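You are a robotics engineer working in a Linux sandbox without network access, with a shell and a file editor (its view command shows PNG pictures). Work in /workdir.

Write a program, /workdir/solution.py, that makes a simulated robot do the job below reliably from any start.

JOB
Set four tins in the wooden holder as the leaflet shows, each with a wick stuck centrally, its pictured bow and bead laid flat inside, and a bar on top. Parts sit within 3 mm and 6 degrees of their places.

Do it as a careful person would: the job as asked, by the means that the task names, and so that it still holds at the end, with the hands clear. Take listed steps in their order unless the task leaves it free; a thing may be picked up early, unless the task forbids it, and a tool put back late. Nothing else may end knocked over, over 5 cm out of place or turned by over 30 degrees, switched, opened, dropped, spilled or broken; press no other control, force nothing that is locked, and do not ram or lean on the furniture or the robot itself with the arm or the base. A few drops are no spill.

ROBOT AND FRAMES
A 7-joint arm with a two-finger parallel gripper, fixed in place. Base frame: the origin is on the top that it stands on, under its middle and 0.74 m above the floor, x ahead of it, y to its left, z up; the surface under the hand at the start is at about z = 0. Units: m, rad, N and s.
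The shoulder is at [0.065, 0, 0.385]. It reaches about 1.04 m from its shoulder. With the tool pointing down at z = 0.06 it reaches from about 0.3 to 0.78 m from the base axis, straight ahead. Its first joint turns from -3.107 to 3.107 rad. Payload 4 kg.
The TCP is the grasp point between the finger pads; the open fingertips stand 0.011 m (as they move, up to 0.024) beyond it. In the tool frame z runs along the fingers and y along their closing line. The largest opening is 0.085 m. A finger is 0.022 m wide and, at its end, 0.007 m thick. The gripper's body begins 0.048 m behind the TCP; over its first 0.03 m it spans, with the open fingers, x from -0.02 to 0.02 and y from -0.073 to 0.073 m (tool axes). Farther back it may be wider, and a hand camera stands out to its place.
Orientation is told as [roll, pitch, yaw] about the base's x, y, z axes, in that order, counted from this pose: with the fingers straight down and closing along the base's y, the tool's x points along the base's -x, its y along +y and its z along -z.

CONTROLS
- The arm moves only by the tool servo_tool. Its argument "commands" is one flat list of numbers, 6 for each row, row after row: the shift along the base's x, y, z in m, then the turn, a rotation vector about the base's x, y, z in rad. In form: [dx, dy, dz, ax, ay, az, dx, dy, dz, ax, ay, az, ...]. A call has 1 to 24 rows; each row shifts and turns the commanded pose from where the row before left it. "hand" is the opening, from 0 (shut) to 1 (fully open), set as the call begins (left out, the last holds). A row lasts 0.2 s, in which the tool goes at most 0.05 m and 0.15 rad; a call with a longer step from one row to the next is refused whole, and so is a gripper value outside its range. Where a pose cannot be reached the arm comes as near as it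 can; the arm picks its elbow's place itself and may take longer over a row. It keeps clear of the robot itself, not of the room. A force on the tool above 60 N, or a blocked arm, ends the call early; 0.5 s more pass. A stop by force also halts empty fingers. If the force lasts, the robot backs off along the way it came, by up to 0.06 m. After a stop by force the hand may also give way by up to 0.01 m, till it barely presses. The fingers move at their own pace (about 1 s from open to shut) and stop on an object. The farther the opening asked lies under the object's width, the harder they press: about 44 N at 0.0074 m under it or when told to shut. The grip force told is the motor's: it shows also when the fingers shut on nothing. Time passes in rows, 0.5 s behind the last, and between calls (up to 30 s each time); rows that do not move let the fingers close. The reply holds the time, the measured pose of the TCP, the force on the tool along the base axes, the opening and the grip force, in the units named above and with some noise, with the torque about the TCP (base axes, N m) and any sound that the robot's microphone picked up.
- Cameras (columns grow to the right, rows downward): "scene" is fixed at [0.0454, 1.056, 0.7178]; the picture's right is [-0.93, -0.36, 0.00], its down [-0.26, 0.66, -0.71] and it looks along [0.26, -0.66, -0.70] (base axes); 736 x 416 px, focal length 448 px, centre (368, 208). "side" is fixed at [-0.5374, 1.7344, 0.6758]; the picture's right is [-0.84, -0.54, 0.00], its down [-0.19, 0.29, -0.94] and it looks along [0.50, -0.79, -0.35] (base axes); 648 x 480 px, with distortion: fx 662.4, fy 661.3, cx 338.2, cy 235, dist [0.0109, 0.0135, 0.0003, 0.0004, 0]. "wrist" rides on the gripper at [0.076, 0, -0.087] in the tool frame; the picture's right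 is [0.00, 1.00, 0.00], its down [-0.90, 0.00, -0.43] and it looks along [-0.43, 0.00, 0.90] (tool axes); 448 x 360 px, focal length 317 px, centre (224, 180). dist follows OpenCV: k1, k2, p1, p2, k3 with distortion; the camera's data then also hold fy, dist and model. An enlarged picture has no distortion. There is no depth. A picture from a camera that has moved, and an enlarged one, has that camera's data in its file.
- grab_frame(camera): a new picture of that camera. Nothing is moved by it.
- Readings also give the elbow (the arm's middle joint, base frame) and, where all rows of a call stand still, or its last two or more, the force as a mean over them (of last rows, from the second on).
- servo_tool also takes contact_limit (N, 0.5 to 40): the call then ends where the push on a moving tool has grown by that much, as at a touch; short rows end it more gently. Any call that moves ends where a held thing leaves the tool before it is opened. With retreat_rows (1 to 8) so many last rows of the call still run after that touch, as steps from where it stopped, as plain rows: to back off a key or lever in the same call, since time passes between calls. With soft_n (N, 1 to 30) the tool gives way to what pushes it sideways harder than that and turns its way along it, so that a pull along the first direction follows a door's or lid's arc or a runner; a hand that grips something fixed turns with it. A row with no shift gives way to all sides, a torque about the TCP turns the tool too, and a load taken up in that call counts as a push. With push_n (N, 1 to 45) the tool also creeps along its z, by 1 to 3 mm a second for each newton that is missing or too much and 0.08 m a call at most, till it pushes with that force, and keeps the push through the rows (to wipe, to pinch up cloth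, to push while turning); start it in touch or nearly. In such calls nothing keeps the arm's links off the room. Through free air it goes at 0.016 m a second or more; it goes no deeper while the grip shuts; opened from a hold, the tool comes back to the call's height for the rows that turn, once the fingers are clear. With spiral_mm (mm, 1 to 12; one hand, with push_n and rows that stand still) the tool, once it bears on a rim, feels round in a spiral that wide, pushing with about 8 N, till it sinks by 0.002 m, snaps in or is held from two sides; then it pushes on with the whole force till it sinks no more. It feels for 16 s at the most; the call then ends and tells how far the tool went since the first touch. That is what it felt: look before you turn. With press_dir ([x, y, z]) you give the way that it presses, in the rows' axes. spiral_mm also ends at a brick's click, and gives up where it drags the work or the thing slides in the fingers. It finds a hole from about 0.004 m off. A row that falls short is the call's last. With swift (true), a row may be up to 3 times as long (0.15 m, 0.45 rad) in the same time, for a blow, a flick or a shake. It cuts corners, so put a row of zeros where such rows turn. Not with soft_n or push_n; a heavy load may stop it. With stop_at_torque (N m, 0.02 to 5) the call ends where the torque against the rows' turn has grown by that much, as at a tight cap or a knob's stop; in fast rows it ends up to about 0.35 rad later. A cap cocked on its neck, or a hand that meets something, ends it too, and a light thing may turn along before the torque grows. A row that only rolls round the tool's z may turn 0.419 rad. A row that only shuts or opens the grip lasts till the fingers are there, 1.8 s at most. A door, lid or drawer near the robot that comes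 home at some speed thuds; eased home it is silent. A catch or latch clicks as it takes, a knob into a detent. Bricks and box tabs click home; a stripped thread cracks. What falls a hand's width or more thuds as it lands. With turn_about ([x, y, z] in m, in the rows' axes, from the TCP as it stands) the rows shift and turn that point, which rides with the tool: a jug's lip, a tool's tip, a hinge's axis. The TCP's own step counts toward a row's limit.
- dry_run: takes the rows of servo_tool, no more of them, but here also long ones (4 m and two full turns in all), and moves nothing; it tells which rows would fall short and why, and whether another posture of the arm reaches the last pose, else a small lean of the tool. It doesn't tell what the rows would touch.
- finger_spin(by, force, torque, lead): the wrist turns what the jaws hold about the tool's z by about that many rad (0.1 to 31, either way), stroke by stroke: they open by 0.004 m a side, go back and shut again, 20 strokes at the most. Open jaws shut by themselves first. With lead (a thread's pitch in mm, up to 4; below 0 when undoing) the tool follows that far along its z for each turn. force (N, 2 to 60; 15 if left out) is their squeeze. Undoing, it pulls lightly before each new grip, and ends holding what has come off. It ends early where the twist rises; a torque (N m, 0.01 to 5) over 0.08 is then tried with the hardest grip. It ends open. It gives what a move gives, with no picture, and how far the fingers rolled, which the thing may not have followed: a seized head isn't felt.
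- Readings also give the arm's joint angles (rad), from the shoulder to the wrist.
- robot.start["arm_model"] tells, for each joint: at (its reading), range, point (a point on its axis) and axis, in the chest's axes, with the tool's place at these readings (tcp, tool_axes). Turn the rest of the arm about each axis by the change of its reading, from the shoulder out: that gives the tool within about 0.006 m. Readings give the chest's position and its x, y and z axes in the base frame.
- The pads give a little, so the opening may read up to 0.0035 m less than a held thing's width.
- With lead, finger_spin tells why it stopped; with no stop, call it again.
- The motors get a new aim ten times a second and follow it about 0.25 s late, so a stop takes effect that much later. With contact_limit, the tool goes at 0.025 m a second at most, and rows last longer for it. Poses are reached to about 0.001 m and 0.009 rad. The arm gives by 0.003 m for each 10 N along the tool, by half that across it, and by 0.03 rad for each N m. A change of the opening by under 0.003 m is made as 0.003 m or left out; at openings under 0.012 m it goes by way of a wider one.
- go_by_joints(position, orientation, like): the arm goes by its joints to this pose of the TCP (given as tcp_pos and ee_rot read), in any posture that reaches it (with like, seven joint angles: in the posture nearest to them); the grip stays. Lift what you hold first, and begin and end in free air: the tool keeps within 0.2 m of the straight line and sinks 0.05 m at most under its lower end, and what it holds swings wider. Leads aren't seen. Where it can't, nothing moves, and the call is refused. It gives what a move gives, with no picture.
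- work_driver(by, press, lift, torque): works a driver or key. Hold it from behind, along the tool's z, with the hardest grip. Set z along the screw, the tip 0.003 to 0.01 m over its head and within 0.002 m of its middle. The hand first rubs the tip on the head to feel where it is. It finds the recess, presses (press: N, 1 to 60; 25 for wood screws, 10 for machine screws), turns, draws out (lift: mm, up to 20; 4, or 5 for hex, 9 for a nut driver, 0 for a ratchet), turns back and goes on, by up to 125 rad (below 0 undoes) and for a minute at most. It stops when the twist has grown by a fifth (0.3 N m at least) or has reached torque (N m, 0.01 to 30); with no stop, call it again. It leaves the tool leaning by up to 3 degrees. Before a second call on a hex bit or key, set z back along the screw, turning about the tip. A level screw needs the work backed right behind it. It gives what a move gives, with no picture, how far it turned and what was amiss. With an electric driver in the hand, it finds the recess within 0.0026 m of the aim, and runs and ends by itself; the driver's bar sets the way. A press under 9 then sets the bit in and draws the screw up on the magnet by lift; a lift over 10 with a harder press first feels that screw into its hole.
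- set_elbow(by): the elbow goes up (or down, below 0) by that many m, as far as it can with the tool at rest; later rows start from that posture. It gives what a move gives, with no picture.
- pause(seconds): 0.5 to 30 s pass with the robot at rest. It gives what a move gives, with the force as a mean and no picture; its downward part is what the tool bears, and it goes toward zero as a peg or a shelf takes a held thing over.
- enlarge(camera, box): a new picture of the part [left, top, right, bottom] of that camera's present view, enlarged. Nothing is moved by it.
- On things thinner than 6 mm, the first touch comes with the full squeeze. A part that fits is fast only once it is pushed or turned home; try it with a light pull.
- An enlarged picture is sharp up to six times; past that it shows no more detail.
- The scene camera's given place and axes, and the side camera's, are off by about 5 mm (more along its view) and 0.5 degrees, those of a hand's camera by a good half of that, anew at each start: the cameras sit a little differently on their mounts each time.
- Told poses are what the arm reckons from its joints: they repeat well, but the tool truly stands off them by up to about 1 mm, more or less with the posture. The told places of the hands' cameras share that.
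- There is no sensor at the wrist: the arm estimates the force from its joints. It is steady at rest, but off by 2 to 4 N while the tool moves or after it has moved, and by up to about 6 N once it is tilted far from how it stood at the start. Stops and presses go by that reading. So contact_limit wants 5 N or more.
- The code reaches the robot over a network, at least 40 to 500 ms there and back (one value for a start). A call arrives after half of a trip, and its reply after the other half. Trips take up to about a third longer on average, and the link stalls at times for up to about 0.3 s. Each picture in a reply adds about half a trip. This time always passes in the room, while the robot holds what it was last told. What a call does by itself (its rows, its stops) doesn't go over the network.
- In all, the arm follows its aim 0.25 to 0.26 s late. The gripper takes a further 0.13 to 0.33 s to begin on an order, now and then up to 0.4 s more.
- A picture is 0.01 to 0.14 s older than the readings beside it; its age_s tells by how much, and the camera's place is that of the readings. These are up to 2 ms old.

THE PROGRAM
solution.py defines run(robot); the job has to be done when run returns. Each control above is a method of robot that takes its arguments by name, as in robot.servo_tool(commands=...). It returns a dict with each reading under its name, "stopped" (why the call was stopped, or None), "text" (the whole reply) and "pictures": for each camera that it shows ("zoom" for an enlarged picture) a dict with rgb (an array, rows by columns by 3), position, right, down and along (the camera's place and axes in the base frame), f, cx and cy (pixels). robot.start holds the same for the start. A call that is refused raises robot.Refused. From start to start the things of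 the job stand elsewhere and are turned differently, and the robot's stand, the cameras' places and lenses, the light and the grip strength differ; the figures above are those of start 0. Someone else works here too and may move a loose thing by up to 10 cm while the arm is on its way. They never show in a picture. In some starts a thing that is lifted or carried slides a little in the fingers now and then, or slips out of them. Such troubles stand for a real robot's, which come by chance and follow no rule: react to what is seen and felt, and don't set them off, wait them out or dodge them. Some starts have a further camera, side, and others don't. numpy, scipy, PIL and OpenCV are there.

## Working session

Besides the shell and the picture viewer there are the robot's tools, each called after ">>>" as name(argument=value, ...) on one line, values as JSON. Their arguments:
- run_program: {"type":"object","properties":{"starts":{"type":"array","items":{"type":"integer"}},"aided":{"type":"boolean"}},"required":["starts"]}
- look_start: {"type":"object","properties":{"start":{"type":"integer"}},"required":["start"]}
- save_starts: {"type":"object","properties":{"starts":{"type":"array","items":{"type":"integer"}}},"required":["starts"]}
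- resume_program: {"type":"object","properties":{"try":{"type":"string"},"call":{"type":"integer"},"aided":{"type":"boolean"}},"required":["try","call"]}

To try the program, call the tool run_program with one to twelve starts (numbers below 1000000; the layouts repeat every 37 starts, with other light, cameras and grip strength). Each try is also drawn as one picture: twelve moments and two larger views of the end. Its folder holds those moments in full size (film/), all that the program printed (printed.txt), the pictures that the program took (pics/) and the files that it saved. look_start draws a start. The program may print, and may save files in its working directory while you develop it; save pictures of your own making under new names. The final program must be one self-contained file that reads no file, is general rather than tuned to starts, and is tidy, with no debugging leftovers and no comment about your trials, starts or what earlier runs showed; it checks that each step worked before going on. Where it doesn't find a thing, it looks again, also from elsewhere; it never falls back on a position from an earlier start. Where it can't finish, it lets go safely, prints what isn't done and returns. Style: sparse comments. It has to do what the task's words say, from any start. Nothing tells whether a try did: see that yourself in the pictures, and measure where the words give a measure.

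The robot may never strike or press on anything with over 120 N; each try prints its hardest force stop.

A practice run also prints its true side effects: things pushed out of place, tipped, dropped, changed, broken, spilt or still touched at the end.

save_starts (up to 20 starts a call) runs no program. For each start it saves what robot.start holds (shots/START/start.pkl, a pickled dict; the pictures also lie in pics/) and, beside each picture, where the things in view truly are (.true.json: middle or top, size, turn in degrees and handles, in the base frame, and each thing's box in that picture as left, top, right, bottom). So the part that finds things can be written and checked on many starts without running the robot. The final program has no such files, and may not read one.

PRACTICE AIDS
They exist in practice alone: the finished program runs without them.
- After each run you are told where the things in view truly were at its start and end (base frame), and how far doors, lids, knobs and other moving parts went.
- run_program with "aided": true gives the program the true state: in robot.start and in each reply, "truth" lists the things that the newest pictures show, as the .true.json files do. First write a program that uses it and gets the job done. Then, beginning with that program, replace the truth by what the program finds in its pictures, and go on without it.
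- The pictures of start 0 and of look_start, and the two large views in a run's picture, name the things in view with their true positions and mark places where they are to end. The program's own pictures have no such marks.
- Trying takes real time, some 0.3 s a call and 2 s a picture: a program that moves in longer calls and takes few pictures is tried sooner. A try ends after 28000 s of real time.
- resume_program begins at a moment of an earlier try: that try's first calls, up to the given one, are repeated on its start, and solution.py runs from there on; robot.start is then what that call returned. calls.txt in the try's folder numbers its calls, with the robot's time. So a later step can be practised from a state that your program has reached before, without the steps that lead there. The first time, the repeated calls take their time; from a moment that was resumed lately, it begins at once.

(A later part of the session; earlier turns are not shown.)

```bash
cd /workdir; sed -n 288,442p src/g_job.py
```

```text
        return abs(self.arm.gap - self.grip.width) < (0.0012 if self.grip.width < 0.01 else 0.0022)

    # ---- taking

    def aim(self, kind, k):
        """Where a part is to go in pocket k: halfway between what the pocket and what the tin ask for."""
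        if kind == "tin":
            return self.world.pocket(k)
        tin = self.done["tin"][k]
        frame, floor = Frame(tin.foot - self.play[k] / 2, self.world.holder.yaw), tin.foot[2] + TIN_FLOOR
        if kind == "wick":
            return frame.out([WICK_OUT, 0], floor)
        x, y = frame.into(self.done["wick"][k].foot)
        if kind == "bar":
            return frame.out([x / 2, y / 2], tin.foot[2] + BAR_SEAT)
        if kind == "bead":
            return frame.out([min(x - BEAD_CLEAR, PLACE["bead"]), y / 2], floor)
        return frame.out([min(x + BOW_CLEAR, BOW_OUTMOST), y / 2], floor)

    def places(self, part, grip, k):
        """How the part may end in pocket k, as (foot, yaw)."""
        yaws = {"tin": all_round(), "bow": [0.0], "bar": [np.pi / 2, -np.pi / 2],
                "wick": part.yaw - heading(grip.pose.axes[:, 0]) + np.array([np.pi / 2, -np.pi / 2]),
                "bead": [part.yaw - heading(grip.pose.axes[:, 2])]}[part.kind]
        return [(self.aim(part.kind, k), self.world.holder.yaw + yaw) for yaw in yaws]

    def best_pose(self, part, grip, places, skip=()):
        """The easiest of the poses that bring the part to one of the places, with its cost and place."""
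        clearance, best = self.world.obstacles([part, *skip]), (np.inf, None, None)
        poses = [(carried(grip.pose, part, *place), place) for place in places]
        for pose, place in sorted(poses, key=lambda option: strain(option[0])):
            if strain(pose) < best[0] and within_reach(pose) and within_reach(pose.moved(0.06 * UP)):
                rises = (0.012, 0.03) if part.kind != "tin" and self.world.on_holder(place[0]) else (0, 0.025)
                cost = strain(pose) + risk(min(clearance(pose.moved(rise * UP), grip.wide) for rise in rises))
                best = min(best, (cost, pose, place), key=lambda option: option[0])
        return best

    def sight(self, k):
        """Looks at the tin of pocket k from where the hand is; what is in the tin goes with it."""
        tin = self.done["tin"][k]
        before = tin.foot
        self.update(tin, self.look_at(tin))
        for part in self.contents(k)[1:]:
            part.foot = part.foot + tin.foot - before
        return tin

    def contents(self, k):
        return [parts[k] for parts in self.done.values() if parts[k]]

    def plan(self, parts, k):
        """The part and grip that promise the safest way to pocket k; with k None, to anywhere."""
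        options = [(grip.cost + strain(grip.pose) + (0 if grip.direct else 2), part, grip)
                   for part in parts for grip in GRIPS[part.kind](part, self.world)
                   if within_reach(grip.pose) and within_reach(grip.hover)]
        clearances, rated = {part: self.world.obstacles([part]) for part in parts}, []
        for cost, part, grip in sorted(options, key=lambda option: option[0]):
            if len(rated) >= 4 and cost > sorted(option[0] for option in rated)[3]:
                break
            lifted = 0.004 * (part.lying and not grip.rights)
            cost += risk(min(clearances[part](grip.pose.backed(back), grip.wide) for back in (lifted, 0.02, 0.04, 0.065)))
            if grip.direct and k is not None:
                placing = self.best_pose(part, grip, self.places(part, grip, k), self.contents(k))[0]
                grip.direct = placing < 4
                cost += placing if grip.direct else 2
            rated.append((cost, part, grip))
        for cost, part, grip in sorted(rated, key=lambda option: option[0])[:12]:
            if cost < 14 and self.arm.can_follow(sweep(self.arm.pose, self.arm.twist, grip.hover)[::2] + [grip.hover, grip.pose]):
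                return part, grip
        raise Trouble(f"there is no way to take a {parts[0].kind}")

    def update(self, part, seen):
        if seen.score < GOOD_FIT[part.kind]:
            raise Trouble(f"a {part.kind} is not where it was")
        part.foot, part.yaw, part.axis, part.score = seen.foot, seen.yaw, seen.axis, seen.score

    def study(self, wick):
        """Makes sure of a lying wick from near by."""
        seen = fit_lying_wick(self.look_round(wick.middle, 0.06), wick)
        if seen.score < GOOD_FIT["wick"]:
            self.ghosts.append(wick)
        self.update(wick, seen)

    def take(self, parts, k):
        arm = self.arm
        part, grip = self.plan(parts, k)
        if part.lying:
            self.study(part)
            part, grip = self.plan([part], k)
        for _ in range(3):
            arm.open_to(grip.wide)
            self.travel(grip.hover)
            planned = replace(part)
            self.update(part, self.look_at(part))
            grip.pose = carried(grip.pose, planned, at_height(part.foot, planned.foot[2]), part.yaw)
            if apart(part.foot, planned.foot) < 0.003 and abs(wrap(part.yaw - planned.yaw)) < 0.12:
                break
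            part, grip = self.plan([part], k)
        else:
            raise Trouble(f"a {part.kind} does not hold still")
        way = grip.pose.axes[:, 2]
        self.approach(grip.pose, way, {"tin": 0.02, "wick": 0.012 if part.lying else 0.026}.get(part.kind, 0.014))
        touched = self.feel(grip.pose.p - arm.pose.p)
        if part.lying and grip.pose.into(part.middle)[2] > 0 and not touched and lowest(grip.pose, finger_boxes(0.0023)) < self.world.floor(part.middle) + 0.001:
            touched = self.feel(-0.002 * UP)
        if touched and arm.pose.p[2] - grip.pose.p[2] > 0.003:
            arm.shift(-0.05 * way)
            raise Trouble(f"something is in the way of a {part.kind}")
        self.check(arm.shift(0.0005 * UP) if touched else arm.settle(grip.pose))
        arm.open_to(grip.squeeze)
        arm.rest(2)
        self.held, self.grip = part, grip
        if not self.holding():
            self.let_go()
            raise Trouble(f"the grip on a {part.kind} failed")
        grip.pose = arm.pose
        self.check(arm.shift(0.012 * UP, 0.006))
        self.check(arm.shift(-0.03 * way, 0.015))
        if not self.holding():
            raise Trouble(f"the {part.kind} slipped out")

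    def in_hand(self):
        """Where the held part would be if it had stayed as it was taken."""
        part, spin = self.held, self.arm.pose.axes @ self.grip.pose.axes.T
        return replace(part, foot=self.arm.pose.out(self.grip.pose.into(part.foot)), axis=spin @ part.axis,
                       yaw=heading(spin @ unit(part.yaw)))

    def line_up(self, foot, yaw=None):
        """Looks at the held part; gives the pose that brings it to its place."""
        expected = self.in_hand()
        seen = self.look_at(expected)
        if not self.holding():
            raise Trouble(f"the {seen.kind} slipped out")
        slack = 0.002 if seen.kind in ("bow", "bead") else 0.004
        if seen.score < 0.8 * GOOD_FIT[seen.kind] or apart(seen.foot, expected.foot) > slack:
            raise Slid(f"the {seen.kind} has slid in the fingers")
        return carried(self.arm.pose, replace(seen, foot=at_height(seen.foot, expected.foot[2])), foot,
                       seen.yaw if yaw is None else yaw)

    def release(self, by):
        """Opens the fingers by so much, and by more if they stay on the part."""
        arm, before = self.arm, self.arm.gap
        self.held = None
        for extra in (0.0, 0.0015, 0.003):
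            arm.open_to(before + by + extra)
            arm.rest(1)
            if arm.gap > min(before + 0.002, FULL_GAP - 0.001):
                break

    def let_go(self, by=None):
        self.release(by or self.grip.wide - self.grip.width)
        self.check(self.arm.shift(-0.065 * self.arm.pose.axes[:, 2], 0.012))

    # ---- putting down

    def free_spots(self, part):
```

```bash
cd /workdir; cat src/c_view.py src/f_grips.py
```

```text
# ---------------------------------------------------------------- pictures

class View:
    """A picture with its camera; for the hand's camera also the opening of the fingers."""

    def __init__(self, picture, gap=None):
        self.rgb = np.asarray(picture["rgb"], np.float32)
        self.told = np.array(picture["position"], float), np.array([picture[k] for k in ("right", "down", "along")], float)
        self.position, self.axes = self.told
        self.f, self.centre = picture["f"], np.array([picture["cx"], picture["cy"]]) - 0.5
        self.gap = gap
        self.free = np.ones(self.rgb.shape[:2], np.float32)

    def mounted(self, error):
        """Allows for the camera sitting off its told place, and masks the fingers and the robot's stand."""
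        position, axes = self.told[0] - error[6] * UP, self.told[1]
        self.position, self.axes = position + error[:3] @ axes, turn(error[3:6]).T @ axes
        tool = Pose(position - axes.T @ CAMERA_AXES @ CAMERA_AT, axes.T @ CAMERA_AXES)
        self.free[:] = 1
        for low, high in finger_boxes(self.gap):
            self.free[self.outline(tool.out(corners(low, high)))] = 0
        stand = corners(*STAND)
        if ((stand - self.position) @ self.axes[2]).min() > 0.02:
            self.free[self.outline(stand)] = 0
        return self

    def project(self, points):
        d = (np.asarray(points) - self.position) @ self.axes.T
        return self.centre + self.f * d[..., :2] / np.maximum(d[..., 2:], 1e-3)

    def ray_to(self, pixel, z):
        ray = np.append((np.asarray(pixel) - self.centre) / self.f, 1.0) @ self.axes
        return self.position + ray * (z - self.position[2]) / ray[2]

    def scale(self, point):
        """Pixels to the metre at a point."""
        return self.f / max((point - self.position) @ self.axes[2], 1e-3)

    def outline(self, points):
        hull = cv2.convexHull(np.clip(self.project(points) * 8, -2e5, 2e5).astype(np.int32))
        return cv2.fillConvexPoly(np.zeros(self.free.shape, np.uint8), hull, 1, shift=3) > 0

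    def sample(self, points, image=None):
        image = self.rgb if image is None else image
        pixels = np.clip(self.project(points), -9, 9e3).astype(np.float32)
        flat = pixels.reshape(-1, pixels.shape[-2], 2)
        values = cv2.remap(np.asarray(image, np.float32), flat, None, cv2.INTER_LINEAR)
        return values.reshape(pixels.shape[:-1] + image.shape[2:])

    def sees(self, points):
        return self.sample(points, self.free) > 0.99

    def warp(self, grid, z, image):
        """The image laid on a level grid at the height z."""
        first, across, down = grid.place(0, 0, z), grid.place(1, 0, z), grid.place(0, 1, z)
        lens = np.array([[self.f, 0, self.centre[0]], [0, self.f, self.centre[1]], [0, 0, 1]])
        matrix = lens @ self.axes @ np.column_stack([across - first, down - first, first - self.position])
        return cv2.warpPerspective(np.asarray(image, np.float32), matrix, grid.shape[::-1],
                                   flags=cv2.INTER_LINEAR | cv2.WARP_INVERSE_MAP)

    @cached_property
    def tone(self):
        """Brightness and two colour ratios, as logarithms: shade and exposure change only the first."""
        r, g, b = np.moveaxis(np.log(cv2.GaussianBlur(self.rgb, (0, 0), 0.7) + 10), -1, 0)
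        return np.dstack([(r + g + b) / 3, r - g, b - g])


def stitch(tiles):
    """One picture from two rows of two, with their exposures evened out."""
    def join(a, b):
        gain = np.median((a[:, -1].sum(-1) + 10) / (b[:, 0].sum(-1) + 10))
        return np.hstack([a / np.sqrt(gain), b * np.sqrt(gain)])

    upper, lower = (join(*(np.float32(tile["rgb"]) for tile in row)).swapaxes(0, 1) for row in tiles)
    return dict(tiles[0][0], rgb=np.ascontiguousarray(join(upper, lower).swapaxes(0, 1)))


def mosaic(views, grid, z, measure):
    """The mean of measure(view) over the views that see each cell, and their number."""
    total, count = 0.0, 0.0
    for view in views:
        seen = view.warp(grid, z, view.free) > 0.99
        values = view.warp(grid, z, measure(view))
        total, count = total + values * (seen if values.ndim == 2 else seen[..., None]), count + seen
    return np.float32(total / np.maximum(count if total.ndim == 2 else count[..., None], 1)), count


def ramp(x, low, high):
    return np.clip((x - low) / (high - low), 0, 1)


def warmth(rgb):
    return (rgb[..., 0] - rgb[..., 2]) / (rgb.sum(-1) + 30)


def holder_pattern(local):
    wood = np.all((local > HOLDER_LOW) & (local < HOLDER_HIGH), -1)
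    for label in LABELS:
        wood &= ~np.all(abs(local - label) < LABEL_HALF, -1)
    return wood.astype(np.float32)


def find_holder(view, about, half, step, yaws):
    """The best match of the wooden block with its four labels, and how good it is."""
    grid = Grid(Frame(about), half + 0.125, step)
    points = grid.points(HOLDER_TOP)
    image = warmth(view.sample(points))
    seen = view.sees(points)
    image = np.where(seen, image, np.median(image[seen]) if seen.any() else 0).astype(np.float32)
    patch = Grid(Frame(np.zeros(3)), 0.125, step)
    best = (0.0, None)
    for yaw in yaws:
        pattern = cv2.GaussianBlur(holder_pattern(Frame(np.zeros(3), yaw).into(patch.points(0))), (0, 0), 0.7)
        _, score, _, (col, row) = cv2.minMaxLoc(cv2.matchTemplate(image, pattern, cv2.TM_CCOEFF_NORMED))
        if score > best[0]:
            best = (score, Frame(grid.place(col + patch.mid, row + patch.mid), yaw))
    return best[1], best[0]


def peak(scores):
    """The place of the highest score, between the cells, as (column, row), and that score."""
    _, top, _, (col, row) = cv2.minMaxLoc(scores)
    place = np.array([col, row], float)
    if 0 < col < scores.shape[1] - 1 and 0 < row < scores.shape[0] - 1:
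        for k, (a, b) in enumerate((scores[row, [col - 1, col + 1]], scores[[row - 1, row + 1], col])):
            place[k] += 0.5 * (b - a) / max(2 * top - a - b, 1e-9)
    return place, top


def label_ink(local):
    """Masks of the bead's disc and of the bow's symbol on a label."""
    disc = np.linalg.norm(local - (DISCS - LABELS)[0], axis=-1) < 0.0058
    across, along = np.moveaxis(abs(local - (SYMBOLS - LABELS)[0]), -1, 0)
    return disc, (along < 0.0113) & (across < np.maximum(0.0016, 0.52 * along))


def find_label(view, holder, k):
    """The pixel at the middle of a label, or None."""
    grid = Grid(Frame(holder.out(LABELS[k]), holder.yaw), 0.036, 0.0003)
    points = grid.points(HOLDER_TOP)
    paper = np.all(abs(grid.local) < LABEL_HALF, -1)
    if not view.sees(points)[np.all(abs(grid.local) < LABEL_HALF + 0.005, -1)].all():
        return None
    rgb = view.sample(points)
    white = np.percentile(rgb[paper], 85, axis=0)
    image = np.clip(((rgb / white).min(-1) - 0.6) / 0.35, 0, 1).astype(np.float32)
    disc, symbol = label_ink(grid.local)
    half = np.round((LABEL_HALF + 0.002) / grid.step).astype(int)
    pattern = cv2.GaussianBlur((paper & ~disc & ~symbol).astype(np.float32), (0, 0), 1.5)
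    pattern = pattern[grid.mid - half[1]:grid.mid + half[1] + 1, grid.mid - half[0]:grid.mid + half[0] + 1]
    place, score = peak(cv2.matchTemplate(image, pattern, cv2.TM_CCOEFF_NORMED))
    return view.project(grid.place(*(place + half), HOLDER_TOP)) if score > 0.65 else None


def calibrate(views, holder):
    """From the labels: the hand camera's mounting error with the bench's height, and the holder's frame."""
    sights = [(view, k, find_label(view, holder, k)) for view in views for k in range(4)]
    sights = [sight for sight in sights if sight[2] is not None]
    if len(sights) < 14:
        raise Trouble("the holder's labels were not seen often enough")

    def misses(x):
        labels = Frame(x[6:9], x[9]).out(LABELS, HOLDER_TOP + x[8])
        camera_turn, out = turn(x[3:6]), []
        for view, k, pixel in sights:
            position, axes = view.told
            d = ((labels[k] - position) @ axes.T - x[:3]) @ camera_turn
            out.append((view.centre + view.f * d[:2] / d[2] - pixel) * d[2] / view.f / 0.0004)
        return np.concatenate(out + [x[:3] / 0.006, x[3:6] / 0.01, x[8:9] / 0.002])

    fit = least_squares(misses, np.r_[np.zeros(6), holder.origin[:2], 0.0, holder.yaw], loss="soft_l1", x_scale=0.001)
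    spread = 0.0004 * np.median(abs(fit.fun[:-7]))
    if spread > 0.001:
        raise Trouble("the hand's camera could not be calibrated")
    return np.append(fit.x[:6], fit.x[8]), Frame(at_height(fit.x[6:8], 0.0), fit.x[9])


# ---------------------------------------------------------------- ways to take a part

KNOT_X, BEAD_LEAN = 0.0013, np.radians(15)


@dataclass
class Grip:
    pose: Pose
    wide: float  # the opening on the way in and out
    width: float  # the opening on the part
    squeeze: float  # the opening asked
    cost: float
    direct: bool = False  # whether the part can go to its place in this grip
    rights: bool = False  # whether it serves to stand a lying wick up

    @property
    def hover(self):
        return self.pose.backed(0.065)


def pad_on(point, axes, gap, across=0.0, back=0.0):
    """The pose that brings a spot between the pads, `back` from their tips, to a point."""
    return Pose(point - axes @ np.array([across, 0, tip_reach(gap) - back]), axes)


def pitched(side, degrees):
    """Tool axes leaning about the closing line; above 0 the hand leans away from its camera."""
    return tool_axes(side, np.radians(degrees), side + np.pi)


def low_corner(degrees):
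    return -PAD_HALF * np.clip(degrees / 25, -1, 1)


def tips_at(pose, gaps, z):
    return pose.moved((z - min(lowest(pose, finger_boxes(gap)) for gap in gaps)) * UP)


def carried(pose, part, foot, yaw):
    """The pose that keeps the hand's hold on a part when that is at another place."""
    spin = turn((yaw - part.yaw) * UP)
    return Pose(foot + spin @ (pose.p - part.foot), spin @ pose.axes)


def all_round(count=24):
    return np.arange(count) * 2 * np.pi / count


def tin_grips(tin, world):
    for side, lean in itertools.product(all_round(), (0, 10, -10, 20, -20, 30, -30, 38, 45)):
        pose = pad_on(tin.foot + (TIN_H - 0.0005) * UP, pitched(side, lean), 0.057, back=0.0115)
        for wide in (0.072, 0.066):
            yield Grip(pose, wide, 0.0572, 0.054, abs(lean) / 30 + (wide < 0.07) * 0.5, direct=abs(lean) <= 30)


def wick_grips(wick, world):
    if not wick.lying:
        for side, lean in itertools.product(all_round(), (0, 10, -10, 20, -20, 30, -30)):
            pose = pad_on(wick.foot + 0.042 * wick.axis, pitched(side, lean), 0.0023, back=0.01)
            yield Grip(pose, 0.018, 0.0023, 0.0, abs(lean) / 30, direct=lean == 0 and wick.axis[2] > np.cos(0.06))
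        return
    for flip in (0, 1):
        side, sign = wick.yaw + flip * np.pi, 2 * flip - 1
        if wick.foot[2] < TAB_R + 0.0015 and world.floor(wick.foot + WICK_H * wick.axis) == 0 and wick.axis[2] < -0.08:
            for lean in (44, 40):
                pose = pad_on(wick.foot + 0.034 * wick.axis, pitched(side, sign * lean), 0.0023, low_corner(sign * lean))
                yield Grip(tips_at(pose, [0.0023], 0.0), 0.016, 0.0023, 0.0, (44 - lean) / 10 - 1, rights=True)
        for spot, lean, wide in itertools.product((0.02, 0.025, 0.03, 0.036, 0.044), (0, 15, -15, 30, -30), (0.014, 0.009)):
            point = wick.foot + spot * wick.axis
            pose = pad_on(point, pitched(side, lean), 0.0023, low_corner(lean))
            yield Grip(tips_at(pose, [0.0023], max(world.floor(point), point[2] - 0.003)), wide, 0.0023, 0.0,
                       1.5 + abs(lean) / 30 + abs(spot - 0.025) * 30 + (wide < 0.01) * 0.4)


def bow_grips(bow, world):
    """The pads take the tips of the loops with their very edge, so that they fit into the tin."""
    for flip, lean in itertools.product((0, 1), (0, 8, -8, 16, -16, 24, -24)):
        side = bow.yaw + flip * np.pi
        edge = (1 - 2 * flip) if lean == 0 else -np.sign(lean)
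        outward = edge * (1 - 2 * flip)
        corner = bow.frame.out([KNOT_X + outward * (0.0007 if lean == 0 else 0.003), 0], bow.foot[2] + 0.002)
        yield Grip(pad_on(corner, pitched(side, lean), 0.0229, edge * PAD_HALF), 0.032, 0.0229, 0.019,
                   abs(lean) / 30, direct=lean == 0)


def bead_grips(bead, world):
    """The pads take the bead with a corner; a slight lean keeps their other corner above the bow."""
    for side, lean in itertools.product(all_round(), (5, -5, 15, -15, 25, -25)):
        beyond = 0.0018 if abs(lean) == 5 else 0.003
        corner = bead.foot + (BEAD_MID - 0.0025) * UP - np.sign(lean) * beyond * unit(side)
        yield Grip(pad_on(corner, pitched(side, lean), 0.0148, -np.sign(lean) * PAD_HALF), 0.022, 0.0148, 0.011,
                   abs(lean) / 30 + 0.3 * (lean < 0), direct=abs(lean) == 5)


def bar_grips(bar, world):
    for flip, lean, roll in itertools.product((0, np.pi), (0, 10, -10, 20, -20, 30, -30, 38, 44), (0, 12, -12)):
        for side, shifts, wide, width in ((bar.yaw + flip, (0, 0.015, -0.015, 0.028, -0.028), 0.026, 0.014),
                                          (bar.yaw + flip + np.pi / 2, (0, 0.005, -0.005), FULL_GAP, 0.076)):
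            if roll and width > 0.02:
                continue
            axes = pitched(side, lean) @ turn([np.radians(roll), 0, 0])
            for shift in shifts:
                across = low_corner(lean) * (1 if width < 0.02 else 0.7)
                pose = pad_on(bar.foot + 0.004 * UP + shift * unit(side), axes, width, across)
                plain = not (lean or roll)
                yield Grip(tips_at(pose, (wide, width), bar.foot[2] + (0.004 if plain else 0.0015)), wide, width,
                           width - 0.003, abs(lean) / 30 + abs(roll) / 8 + abs(shift) * 20 + 0.5 * (width > 0.02),
                           direct=abs(lean) <= 10 and not roll and not shift and width < 0.02)


GRIPS = {"tin": tin_grips, "wick": wick_grips, "bow": bow_grips, "bead": bead_grips, "bar": bar_grips}


def strain(pose):
    """How near a pose takes the arm to its stops, or to rolling its forearm over."""
    _, below, beside = wrist_bend(pose)
    return (0.5 * (pose.twist / 2.75) ** 4 + 0.3 * ramp(np.hypot(*pose.wrist[:2]), 0.28, 0.25)
            + 0.8 * ramp(abs(beside) - 0.7 * max(below, 0), 0.03, 0.25))


def risk(room):
    return 1.5 * ramp(room, 0.007, 0.0) + (4 - 1000 * room if room < 0 else 0)
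```

```bash
cd /workdir; cat src/d_find.py
```

```text
# ---------------------------------------------------------------- finding the parts

@dataclass(eq=False)
class Part:
    kind: str
    foot: np.ndarray  # the middle of its underside
    yaw: float = 0.0  # along a bar; from a bow's tails to its knot
    axis: np.ndarray = field(default_factory=UP.copy)  # from a wick's tab to its tip
    tone: np.ndarray = None
    score: float = 0.0
    placed: bool = False

    @property
    def frame(self):
        return Frame(self.foot, self.yaw)

    @property
    def middle(self):
        return self.foot + self.axis * {"tin": TIN_H, "wick": WICK_H, "bar": BAR_H, "bow": BOW_H, "bead": 2 * BEAD_MID}[self.kind] / 2

    @property
    def lying(self):
        return self.axis[2] < 0.7


class Palette:
    """The tones of the bench, the wood, the labels' paper and their inks, in this light."""

    def __init__(self, views, holder):
        grid = Grid(holder, 0.28, 0.001)
        tones, count = mosaic(views, grid, HOLDER_TOP, lambda view: view.tone)

        def middle(mask):
            return np.median(tones[mask & (count > 0)], axis=0)

        self.bench = middle(abs(grid.local).max(-1) > 0.11)
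        self.wood = middle(holder_pattern(grid.local) > 0)
        inks = [[ndimage.binary_erosion(mask) for mask in label_ink(grid.local - label)] for label in LABELS]
        self.inks = {"bead": [middle(disc) for disc, _ in inks], "bow": [middle(symbol) for _, symbol in inks]}
        paper = tones[np.any([np.all(abs(grid.local - label) < LABEL_HALF, -1) for label in LABELS], 0)]
        self.paper = np.median(paper[paper[:, 0] > np.percentile(paper[:, 0], 70)], axis=0)

    @staticmethod
    def off(view, tone):
        return np.hypot(view.tone[..., 1] - tone[1], view.tone[..., 2] - tone[2])

    def bare(self, view):
        return ramp(self.off(view, self.bench), 0.1, 0.06)

    def wooden(self, view):
        return ramp(self.off(view, self.wood), 0.24, 0.14)

    def grey(self, view):
        return ramp(self.off(view, self.paper), 0.2, 0.15) * (1 - self.bare(view))

    def creamy(self, view):
        return ramp(self.off(view, self.paper + [0, -0.01, -0.1]), 0.3, 0.15)

    def gaudy(self, view):
        plain = np.minimum.reduce([self.off(view, tone) for tone in (self.bench, self.wood, self.paper)])
        dark = np.median(view.tone[::4, ::4, 0]) - view.tone[..., 0]
        return np.maximum(ramp(plain, 0.17, 0.3), ramp(dark, 0.5, 0.8))


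def mean_under(image, mask):
    kernel = np.float32(mask)
    return cv2.filter2D(image, -1, kernel / kernel.sum(), borderType=cv2.BORDER_REPLICATE)


def summits(scores, least, spacing):
    """(row, column) of the local maxima above `least`, the best first."""
    rows, cols = np.nonzero((scores > least) & (scores == ndimage.maximum_filter(scores, 5)))
    found = []
    for k in np.argsort(-scores[rows, cols])[:3000]:
        if all(np.hypot(rows[k] - r, cols[k] - c) > spacing for r, c in found):
            found.append((rows[k], cols[k]))
    return found


def best_turn(step, half, yaws, score):
    """For each cell the best of score(local) over the yaws, and that yaw."""
    patch = Grid(Frame(np.zeros(3)), half, step).points(0)
    best, angle = None, 0.0
    for yaw in yaws:
        scores = score(Frame(np.zeros(3), yaw).into(patch))
        best = scores if best is None else np.maximum(best, scores)
        angle = np.where(scores >= best, yaw, angle)
    return best, angle


def inside(local, half):
    return np.all(abs(local) <= half, -1)


def spot_tins(views, area, palette):
    grid = Grid(*area, 0.002)
    grey, count = mosaic(views, grid, 0.022, palette.grey)
    grey[count == 0] = 1
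    radius = np.linalg.norm(Grid(grid.frame, 0.04, grid.step).local, axis=-1)
    scores = mean_under(grey, radius < 0.025) - mean_under(grey, (radius > 0.032) & (radius < 0.038))
    return [Part("tin", grid.place(col, row), score=scores[row, col]) for row, col in summits(scores, 0.5, 20)]


def spot_bars(views, area, palette, holder):
    grid = Grid(*area, 0.0015)
    wood, _ = mosaic(views, grid, 0.009, palette.wooden)
    local = holder.into(grid.points(0))
    wood[np.all((local > HOLDER_LOW - 0.001) & (local < HOLDER_HIGH + 0.001), -1)] = 0
    scores, yaws = best_turn(grid.step, 0.047, np.radians(np.arange(0, 180, 5)), lambda local: (
        mean_under(wood, inside(local, BAR_HALF))
        - mean_under(wood, inside(local, BAR_HALF + 0.007) & ~inside(local, BAR_HALF + 0.002))))
    return [Part("bar", grid.place(col, row), grid.frame.yaw + yaws[row, col], score=scores[row, col])
            for row, col in summits(scores, 0.5, 12)]


def spot_trinkets(views, area, palette, holder):
    """Bows and beads, told apart by their shape."""
    grid = Grid(*area, 0.0008)
    gaudy, _ = mosaic(views, grid, 0.009, palette.gaudy)
    tones, _ = mosaic(views, grid, 0.009, lambda view: view.tone)
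    blobs, _ = ndimage.label(cv2.morphologyEx(np.uint8(gaudy > 0.5), cv2.MORPH_OPEN, np.ones((3, 3))))
    found = []
    for k, box in enumerate(ndimage.find_objects(blobs), 1):
        mask = ndimage.binary_fill_holes(blobs[box] == k)
        if not 110e-6 < mask.sum() * grid.step ** 2 < 340e-6:
            continue
        cells = np.argwhere(mask)[:, ::-1] + [box[1].start, box[0].start]
        sizes, ways = np.linalg.eigh(np.cov(cells.T * grid.step))
        short, long = np.sqrt(sizes)
        foot = grid.place(*cells.mean(0))
        if any(inside(holder.into(foot) - label, LABEL_HALF) for label in LABELS) or short < 0.0023 or long > 0.008:
            continue
        tone = np.median(tones[box][ndimage.binary_erosion(mask)], axis=0)
        found.append(Part("bow" if long > 1.3 * short else "bead", foot, grid.frame.yaw + heading(ways[:, 0]), tone=tone))
    return found


def ridge(middle, left, right):
    """How much the middle stands out from both its sides, from 0 to 1."""
    weights = np.float32([1, 4, 4])
    strength = np.maximum(((middle - left) * (middle - right)) @ weights, 0)
    return strength / (strength + 0.06 ** 2)


def spot_standing_wicks(views, area, palette):
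    """An upright line runs toward the point below the camera in every picture."""
    grid = Grid(*area, 0.001)
    total, count = 0.0, 0.0
    for view in views:
        pixels = np.float32(np.indices(view.free.shape)[::-1]).transpose(1, 2, 0)
        away = pixels - view.project(at_height(view.position, 0.0))
        side = away[..., ::-1] * [1, -1] / (np.linalg.norm(away, axis=-1, keepdims=True) + 1e-6)
        side = np.float32(side * 0.0025 * view.scale(view.ray_to(view.centre, 0.03)))
        sides = (cv2.remap(view.tone, np.float32(pixels + s * side), None, cv2.INTER_LINEAR,
                           borderMode=cv2.BORDER_REPLICATE) for s in (1, -1))
        lines = cv2.dilate(ridge(view.tone, *sides) * palette.creamy(view), np.ones((3, 3)))
        heights = np.linspace(0.017, 0.052, 6)
        seen = (view.warp(grid, heights[0], view.free) > 0.99) & (view.warp(grid, heights[-1], view.free) > 0.99)
        total = total + seen * np.mean([view.warp(grid, z, lines) for z in heights], axis=0) ** 2
        count = count + seen
    scores = np.float32(total / (count + 0.5))
    return [Part("wick", grid.place(col, row), score=scores[row, col]) for row, col in summits(scores, 0.2, 5)]


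def spot_lying_wicks(views, area, palette):
    """Thin, level lines of about a wick's length; either end may be the tab."""
    found = []
    for view in views:
        grid = Grid(Frame(view.ray_to(view.centre, 0.0)), 0.16, 0.0008)
        tone = view.warp(grid, 0.006, view.tone)
        gate = ndimage.binary_erosion(view.warp(grid, 0.006, view.free) > 0.99, iterations=5)
        gate = gate * view.warp(grid, 0.006, palette.creamy(view))
        patch = Grid(grid.frame, 0.04, grid.step).points(0)
        best, angle = np.zeros(grid.shape, np.float32), np.zeros(grid.shape)
        for yaw in np.radians(np.arange(0, 180, 6)):
            side = unit(yaw + np.pi / 2)[:2] * 0.0024 / grid.step
            lines = ridge(tone, *(cv2.warpAffine(tone, np.c_[np.eye(2), s * side], grid.shape) for s in (1, -1))) * gate
            along, across = np.moveaxis(Frame(grid.frame.origin, yaw).into(patch), -1, 0)
            scores = (mean_under(lines, (abs(across) < 0.0005) & (abs(along) < 0.021))
                      - 1.5 * mean_under(lines, (abs(across) < 0.0005) & (abs(abs(along) - 0.036) < 0.004)))
            angle = np.where(scores > best, yaw, angle)
            best = np.maximum(best, scores)
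        for row, col in summits(best, 0.4, 15):
            middle, axis = grid.place(col, row, 0.006), unit(angle[row, col])
            if abs(area[0].into(middle)).max() < area[1]:
                found.append(Part("wick", middle - axis * WICK_H / 2, axis=axis, score=best[row, col]))
    return found


def square_to(axis):
    """Two unit vectors at right angles to an axis."""
    first = np.cross(axis, UP if abs(axis[2]) < 0.7 else unit(0))
    return np.array([first, np.cross(axis, first)]) / np.linalg.norm(first)


def circle(axis, radius, n):
    return ring(radius, 0, n)[:, :2] @ square_to(axis)


def tab_ring(foot, axis, n):
    return foot + 0.0008 * axis + circle(axis, TAB_R, n)


def loop(points):
    """A closed curve as points and tangents."""
    return points, np.roll(points, -1, 0) - np.roll(points, 1, 0)


LINE, EDGE, HUE = None, (1, 6, 6), (0.05, 6, 6)


def trace(view, points, tangents, mark, reach):
    """Looks across an outline for a thin LINE, an EDGE or a change of HUE; gives pixels, normals and weights."""
    pixels = view.project(points)
    along = view.project(points + 1e-4 * tangents / np.linalg.norm(tangents, axis=1, keepdims=True)) - pixels
    scale, step = view.scale(points.mean(0)), 0.0002
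    length = np.linalg.norm(along, axis=1)
    normals = along[:, ::-1] * [1, -1] / (length[:, None] + 1e-9)
    pad, n = 13, int(round(reach / step))
    offsets = np.arange(-n - pad, n + pad + 1) * step
    probes = np.float32(np.clip(pixels[:, None] + normals[:, None] * (offsets * scale)[:, None], -9, 9e3))
    tone = cv2.remap(view.tone, probes, None, cv2.INTER_LINEAR)
    usable = cv2.remap(view.free, probes, None, cv2.INTER_LINEAR).min(1) > 0.99
    if mark is LINE:
        middle, side = ndimage.uniform_filter1d(tone, 9, axis=1), ndimage.uniform_filter1d(tone, 3, axis=1)
        strength = ((middle - np.roll(side, 11, 1)) * (middle - np.roll(side, -11, 1))) @ [1, 4, 4]
        usable &= length > 0.17e-4 * scale
    else:
        width = max(2, int(round(1 / scale / step)))
        strength = (np.roll(tone, width, 1) - np.roll(tone, -width, 1)) ** 2 @ mark
    strength, offsets = np.sqrt(np.maximum(strength, 0))[:, pad - 1:1 - pad], offsets[pad - 1:1 - pad]
    tops = (strength[:, 1:-1] >= strength[:, :-2]) & (strength[:, 1:-1] >= strength[:, 2:])
    k = 1 + np.argmax(tops * strength[:, 1:-1] * (1 - 0.6 * (offsets[1:-1] / reach) ** 2), axis=1)
    rows = np.arange(len(k))
    a, top, b = (strength[rows, k + d] for d in (-1, 0, 1))
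    found = offsets[k] + step * np.clip(0.5 * (b - a) / np.maximum(2 * top - a - b, 1e-9), -1, 1)
    weights = tops[rows, k - 1] * ramp(top, 0.04, 0.14)
    return pixels + normals * (found * scale)[:, None], normals / scale, np.where(usable, weights, np.nan)


def fit_outline(views, model, start, spread, reaches):
    """Fits model(x, view), a list of (points, tangents, mark), to the pictures.

    Gives x and, for each item of the list, the share of it that the pictures bear out.
    """
    x = start = np.array(start, float)
    if not views:
        return x, [0.0, 0.0]
    for reach in reaches:
        traces = [[trace(view, *curve, reach) for curve in model(x, view)] for view in views]
        weights = np.nan_to_num(np.concatenate([t[2] for row in traces for t in row]))

        def misses(y):
            return np.concatenate([((view.project(curve[0]) - t[0]) * t[1]).sum(1)
                                   for view, row in zip(views, traces) for curve, t in zip(model(y, view), row)])

        miss = misses(x)
        slopes = np.column_stack([(misses(x + 0.01 * d) - miss) * 100 for d in np.diag(spread)])
        step = np.zeros(len(x))
        for _ in range(8):
            trust = weights / (1 + ((miss + slopes @ step) / max(0.0003, reach / 3)) ** 2) ** 2 / 0.0008 ** 2
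            step = -np.linalg.solve((slopes.T * trust) @ slopes + np.eye(len(x)),
                                    (slopes.T * trust) @ miss + (x - start) / spread)
        x = x + step * spread
    shares = []
    for curves in zip(*[[trace(view, *curve, 0.0008)[2] for curve in model(x, view)] for view in views]):
        weights = np.concatenate(curves)
        shares.append(np.nansum(weights) / max(np.isfinite(weights).sum(), 0.4 * len(curves[0])))
    return x, shares


def showing(views, point):
    """The views that show a place, the steepest first."""
    views = [view for view in views if view.sees(point + ring(0.006, 0, 4)).all()]
    return sorted(views, key=lambda view: apart(view.position, point))


def tipped(axis, by):
    """The axis tipped by two small angles."""
    axis = axis + np.asarray(by) @ square_to(axis)
    return axis / np.linalg.norm(axis)


def stem_line(foot, axis, spots):
    return foot + np.outer(spots, axis), np.tile(axis, (len(spots), 1)), LINE


def fit_wick(views, wick, reaches=(0.003, 0.0015, 0.001), lift=0.003, sway=0.03, held=False):
    """The wick as the pictures show it, scored by its tab and, unless the fingers hide that, its stem."""
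    def model(x, view):
        axis = tipped(wick.axis, x[3:])
        tab = (*loop(tab_ring(x[:3], axis, 32)), EDGE)
        return [tab] if held else [tab, stem_line(x[:3], axis, np.linspace(0.01, WICK_H - 0.003, 16))]

    x, shares = fit_outline(views, model, [*wick.foot, 0, 0], np.array([0.005, 0.005, lift, sway, sway]), reaches)
    axis = tipped(wick.axis, x[3:])
    return replace(wick, foot=x[:3], axis=axis, yaw=heading(axis) if wick.lying else wick.yaw, score=np.prod(shares))


def fit_lying_wick(views, wick):
    """Fits the stem, then looks along its line for the tab and the tip."""
    x, shares = fit_outline(views, lambda x, view: [stem_line(x[:3], tipped(wick.axis, x[3:]), np.linspace(-0.016, 0.016, 14))],
                            [*wick.middle, 0, 0], np.array([0.005, 0.005, 0.003, 0.1, 0.1]), (0.004, 0.002, 0.001))
    middle, axis = x[:3], tipped(wick.axis, x[3:])
    if shares[0] < 0.6 or not 0 < middle[2] < 0.025:
        return replace(wick, score=0.0)
    spots = np.arange(-55, 56) * 0.001
    across = np.cross(axis, UP)

    def borne_out(points, tangents, mark):
        points = (middle + points + spots[:, None, None] * axis).reshape(-1, 3)
        weights = np.array([trace(view, points, np.tile(tangents, (len(spots), 1)), mark, 0.0008)[2] for view in views])
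        weights = weights.reshape(len(views), len(spots), -1)
        return np.nansum(weights, (0, 2)) / np.maximum(np.isfinite(weights).sum((0, 2)), 1)

    stem = borne_out(np.zeros((1, 3)), axis[None], LINE)
    tab = borne_out(*loop(tab_ring(np.zeros(3), axis, 16)), EDGE)
    beside = borne_out(np.outer([-0.013, -0.011, 0.011, 0.013], across), np.tile(across, (4, 1)), EDGE)
    options = []
    for way in (1, -1):
        for k in range(11, 44):
            line_from_tab, at = stem[::way][k:], k if way > 0 else -1 - k
            score = (line_from_tab[10:51].mean() * tab[at] * (1 - 0.6 * beside[at])
                     * (1 - 0.8 * line_from_tab[57:65].mean()) * (1 - 0.8 * stem[::way][k - 11:k - 4].mean()))
            options.append((score, spots[at], way))
    score, spot, way = max(options)
    found = fit_wick(views, replace(wick, foot=middle + spot * axis, axis=way * axis), (0.0015, 0.001), 0.002, 0.05)
    return replace(found, score=score)


def fit_tin(views, tin, reaches=(0.005, 0.0025, 0.001)):
    def model(x, view):
        return [(*loop(at_height(x, tin.foot[2]) + ring(TIN_R, TIN_H - 0.0004, 60)), HUE)]

    x, shares = fit_outline(views, model, tin.foot[:2], np.array([0.01, 0.01]), reaches)
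    return replace(tin, foot=at_height(x, tin.foot[2]), score=shares[0])


def fit_bar(views, bar, reaches=(0.0035, 0.002, 0.001)):
    """Fits the edges of a bar's top and its hole."""
    def model(x, view):
        frame, top = Frame(x, x[2]), bar.foot[2] + BAR_H
        sides = frame.out(list(itertools.product(np.linspace(-0.034, 0.034, 16), (-BAR_HALF[1], BAR_HALF[1]))), top)
        ends = frame.out(list(itertools.product((-BAR_HALF[0], BAR_HALF[0]), (-0.004, 0, 0.004))), top)
        return [(sides, np.tile(unit(x[2]), (len(sides), 1)), EDGE), (*loop(frame.out([0, 0], top) + ring(0.003, 0, 20)), EDGE),
                (ends, np.tile(unit(x[2] + np.pi / 2), (len(ends), 1)), EDGE)]

    x, shares = fit_outline(views, model, [*bar.foot[:2], bar.yaw], np.array([0.01, 0.01, 0.2]), reaches)
    return replace(bar, foot=at_height(x, bar.foot[2]), yaw=x[2], score=min(shares[:2]))


# Ellipsoids: middle (x, y, z), half-lengths, and turn about z. A bow's x runs from its tails to its knot.
BOW_LOBES = np.array([[0.0012, 0, 0.004, 0.0029, 0.0024, 0.004, 0]] + [
    [x, side * y, z, a, b, c, side * twist] for side in (1, -1) for x, y, z, a, b, c, twist in (
        (0.0, 0.0064, 0.0037, 0.003, 0.0049, 0.0036, 0.23),
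        (0.003, 0.0061, 0.0037, 0.0031, 0.0052, 0.0036, -0.42),
        (-0.0036, 0.0037, 0.0024, 0.0016, 0.0038, 0.0018, 0.85))])
BEAD_LOBES = np.array([[0, 0, BEAD_MID, BEAD_R - 0.0002, BEAD_R - 0.0002, BEAD_R - 0.0003, 0]])


def cover(lobes, place, eye, rays):
    """How far each ray lies inside the shape, from 0 to 1."""
    frame, depth = Frame(place, place[3]), -np.ones(len(rays))
    for lobe in lobes:
        squash = turn(-UP * (frame.yaw + lobe[6])) / lobe[3:6, None]
        start, ways = squash @ (eye - frame.out(lobe[:2], place[2] + lobe[2])), rays @ squash.T
        miss = np.sqrt(np.maximum(start @ start - (ways @ start) ** 2 / (ways ** 2).sum(1), 0))
        depth = np.maximum(depth, (1 - miss) * lobe[3:6].mean())
    return 0.5 + 0.5 * np.tanh(depth / 0.0004)


def contour(lobes, part, view, hidden):
    """Points and tangents, from the part's foot, of its outline as a view shows it."""
    place, points, tangents = np.append(part.foot, part.yaw), [], []
    for k, lobe in enumerate(lobes):
        stretch, middle = turn(UP * (part.yaw + lobe[6])) * lobe[3:6], part.frame.out(lobe[:2], part.foot[2] + lobe[2])
        eye = np.linalg.solve(stretch, view.position - middle)
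        rim, along = loop(middle + circle(eye / np.linalg.norm(eye), 1.0, 24 if len(lobes) > 1 else 60) @ stretch.T)
        shown = cover(np.delete(lobes, k, 0), place, view.position, rim - view.position) < 0.1
        shown &= view.sample(rim, hidden) < 0.01
        points.append(rim[shown] - part.foot)
        tangents.append(along[shown])
    return np.vstack(points), np.vstack(tangents)


def fit_trinket(views, part, palette, wicks=()):
    """Fits a bow or a bead, by its colour and, in close-ups, its outline; wicks may stand before it."""
    lobes, sights, hidden = BOW_LOBES if part.kind == "bow" else BEAD_LOBES, [], {}
    points = Grid(Frame(part.foot), 0.018, 0.0005).points(part.middle[2])
    for view in views:
        hidden[view] = np.zeros(view.free.shape, bool)
        for wick in wicks:
            if apart(wick.foot, view.position) < apart(part.foot, view.position) or wick.lying:
                hidden[view] |= view.outline(np.vstack([wick.foot + s * wick.axis + ring(0.002, 0, 8) for s in (0.004, WICK_H)]))
        tone, seen = view.sample(points, view.tone), view.sees(points) & (view.sample(points, hidden[view]) < 0.01)
        if seen.sum() < 300:
            continue
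        vivid = np.linalg.norm((part.tone - palette.paper)[1:])
        alike = ramp(np.linalg.norm((tone - part.tone)[..., 1:], axis=-1) / max(vivid, 0.5), 0.55, 0.35)
        if vivid < 0.3:
            darkest, usual = np.percentile(tone[seen][:, 0], [3, 70])
            alike = alike * ramp((tone[..., 0] - darkest) / max(usual - darkest, 0.5), 0.55, 0.35) * (darkest < usual - 0.5)
        alike = np.maximum(alike, ndimage.binary_fill_holes(alike > 0.5) & (alike <= 0.5))
        sights.append((view.position, (points - view.position)[seen], alike[seen]))
    if not any(alike.any() for *_, alike in sights):
        return replace(part, score=0.0)
    coloured = np.concatenate([alike for *_, alike in sights])

    def shape(x):
        return np.concatenate([cover(lobes, np.array([x[0], x[1], part.foot[2], x[2]]), eye, rays) for eye, rays, _ in sights])

    def by_outline(start):
        curves = {view: contour(lobes, replace(part, foot=at_height(start, part.foot[2]), yaw=start[2]), view, hidden[view])
                  for view in views}

        def model(x, view):
            spin = turn((x[2] - start[2]) * UP).T
            return [(at_height(x, part.foot[2]) + curves[view][0] @ spin, curves[view][1] @ spin, EDGE)]

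        x, shares = fit_outline([view for view in views if len(curves[view][0]) > 8], model, start,
                                np.array([0.003, 0.003, 0.15 if part.kind == "bow" else 1e-4]), (0.0015, 0.001, 0.0007))
        return shares[0] * (shape(x) @ coloured) / max(shape(x).sum(), 1), x

    starts = [np.array([*part.foot[:2], part.yaw + a]) for a in ((0, np.pi) if part.kind == "bow" else (0,))]
    fits = [least_squares(lambda x: shape(x) - coloured, start, x_scale=[0.001, 0.001, 0.1], max_nfev=25) for start in starts]
    x = min(fits, key=lambda fit: fit.cost).x
    if views[0].scale(part.foot) > 4000:
        score, x = max(by_outline(starts[0]), by_outline(x), key=lambda fit: fit[0])
    else:
        score = np.minimum(shape(x), coloured).sum() / np.maximum(shape(x), coloured).sum()
    return replace(part, foot=at_height(x, part.foot[2]), yaw=wrap(x[2]) if part.kind == "bow" else part.yaw, score=score)
```

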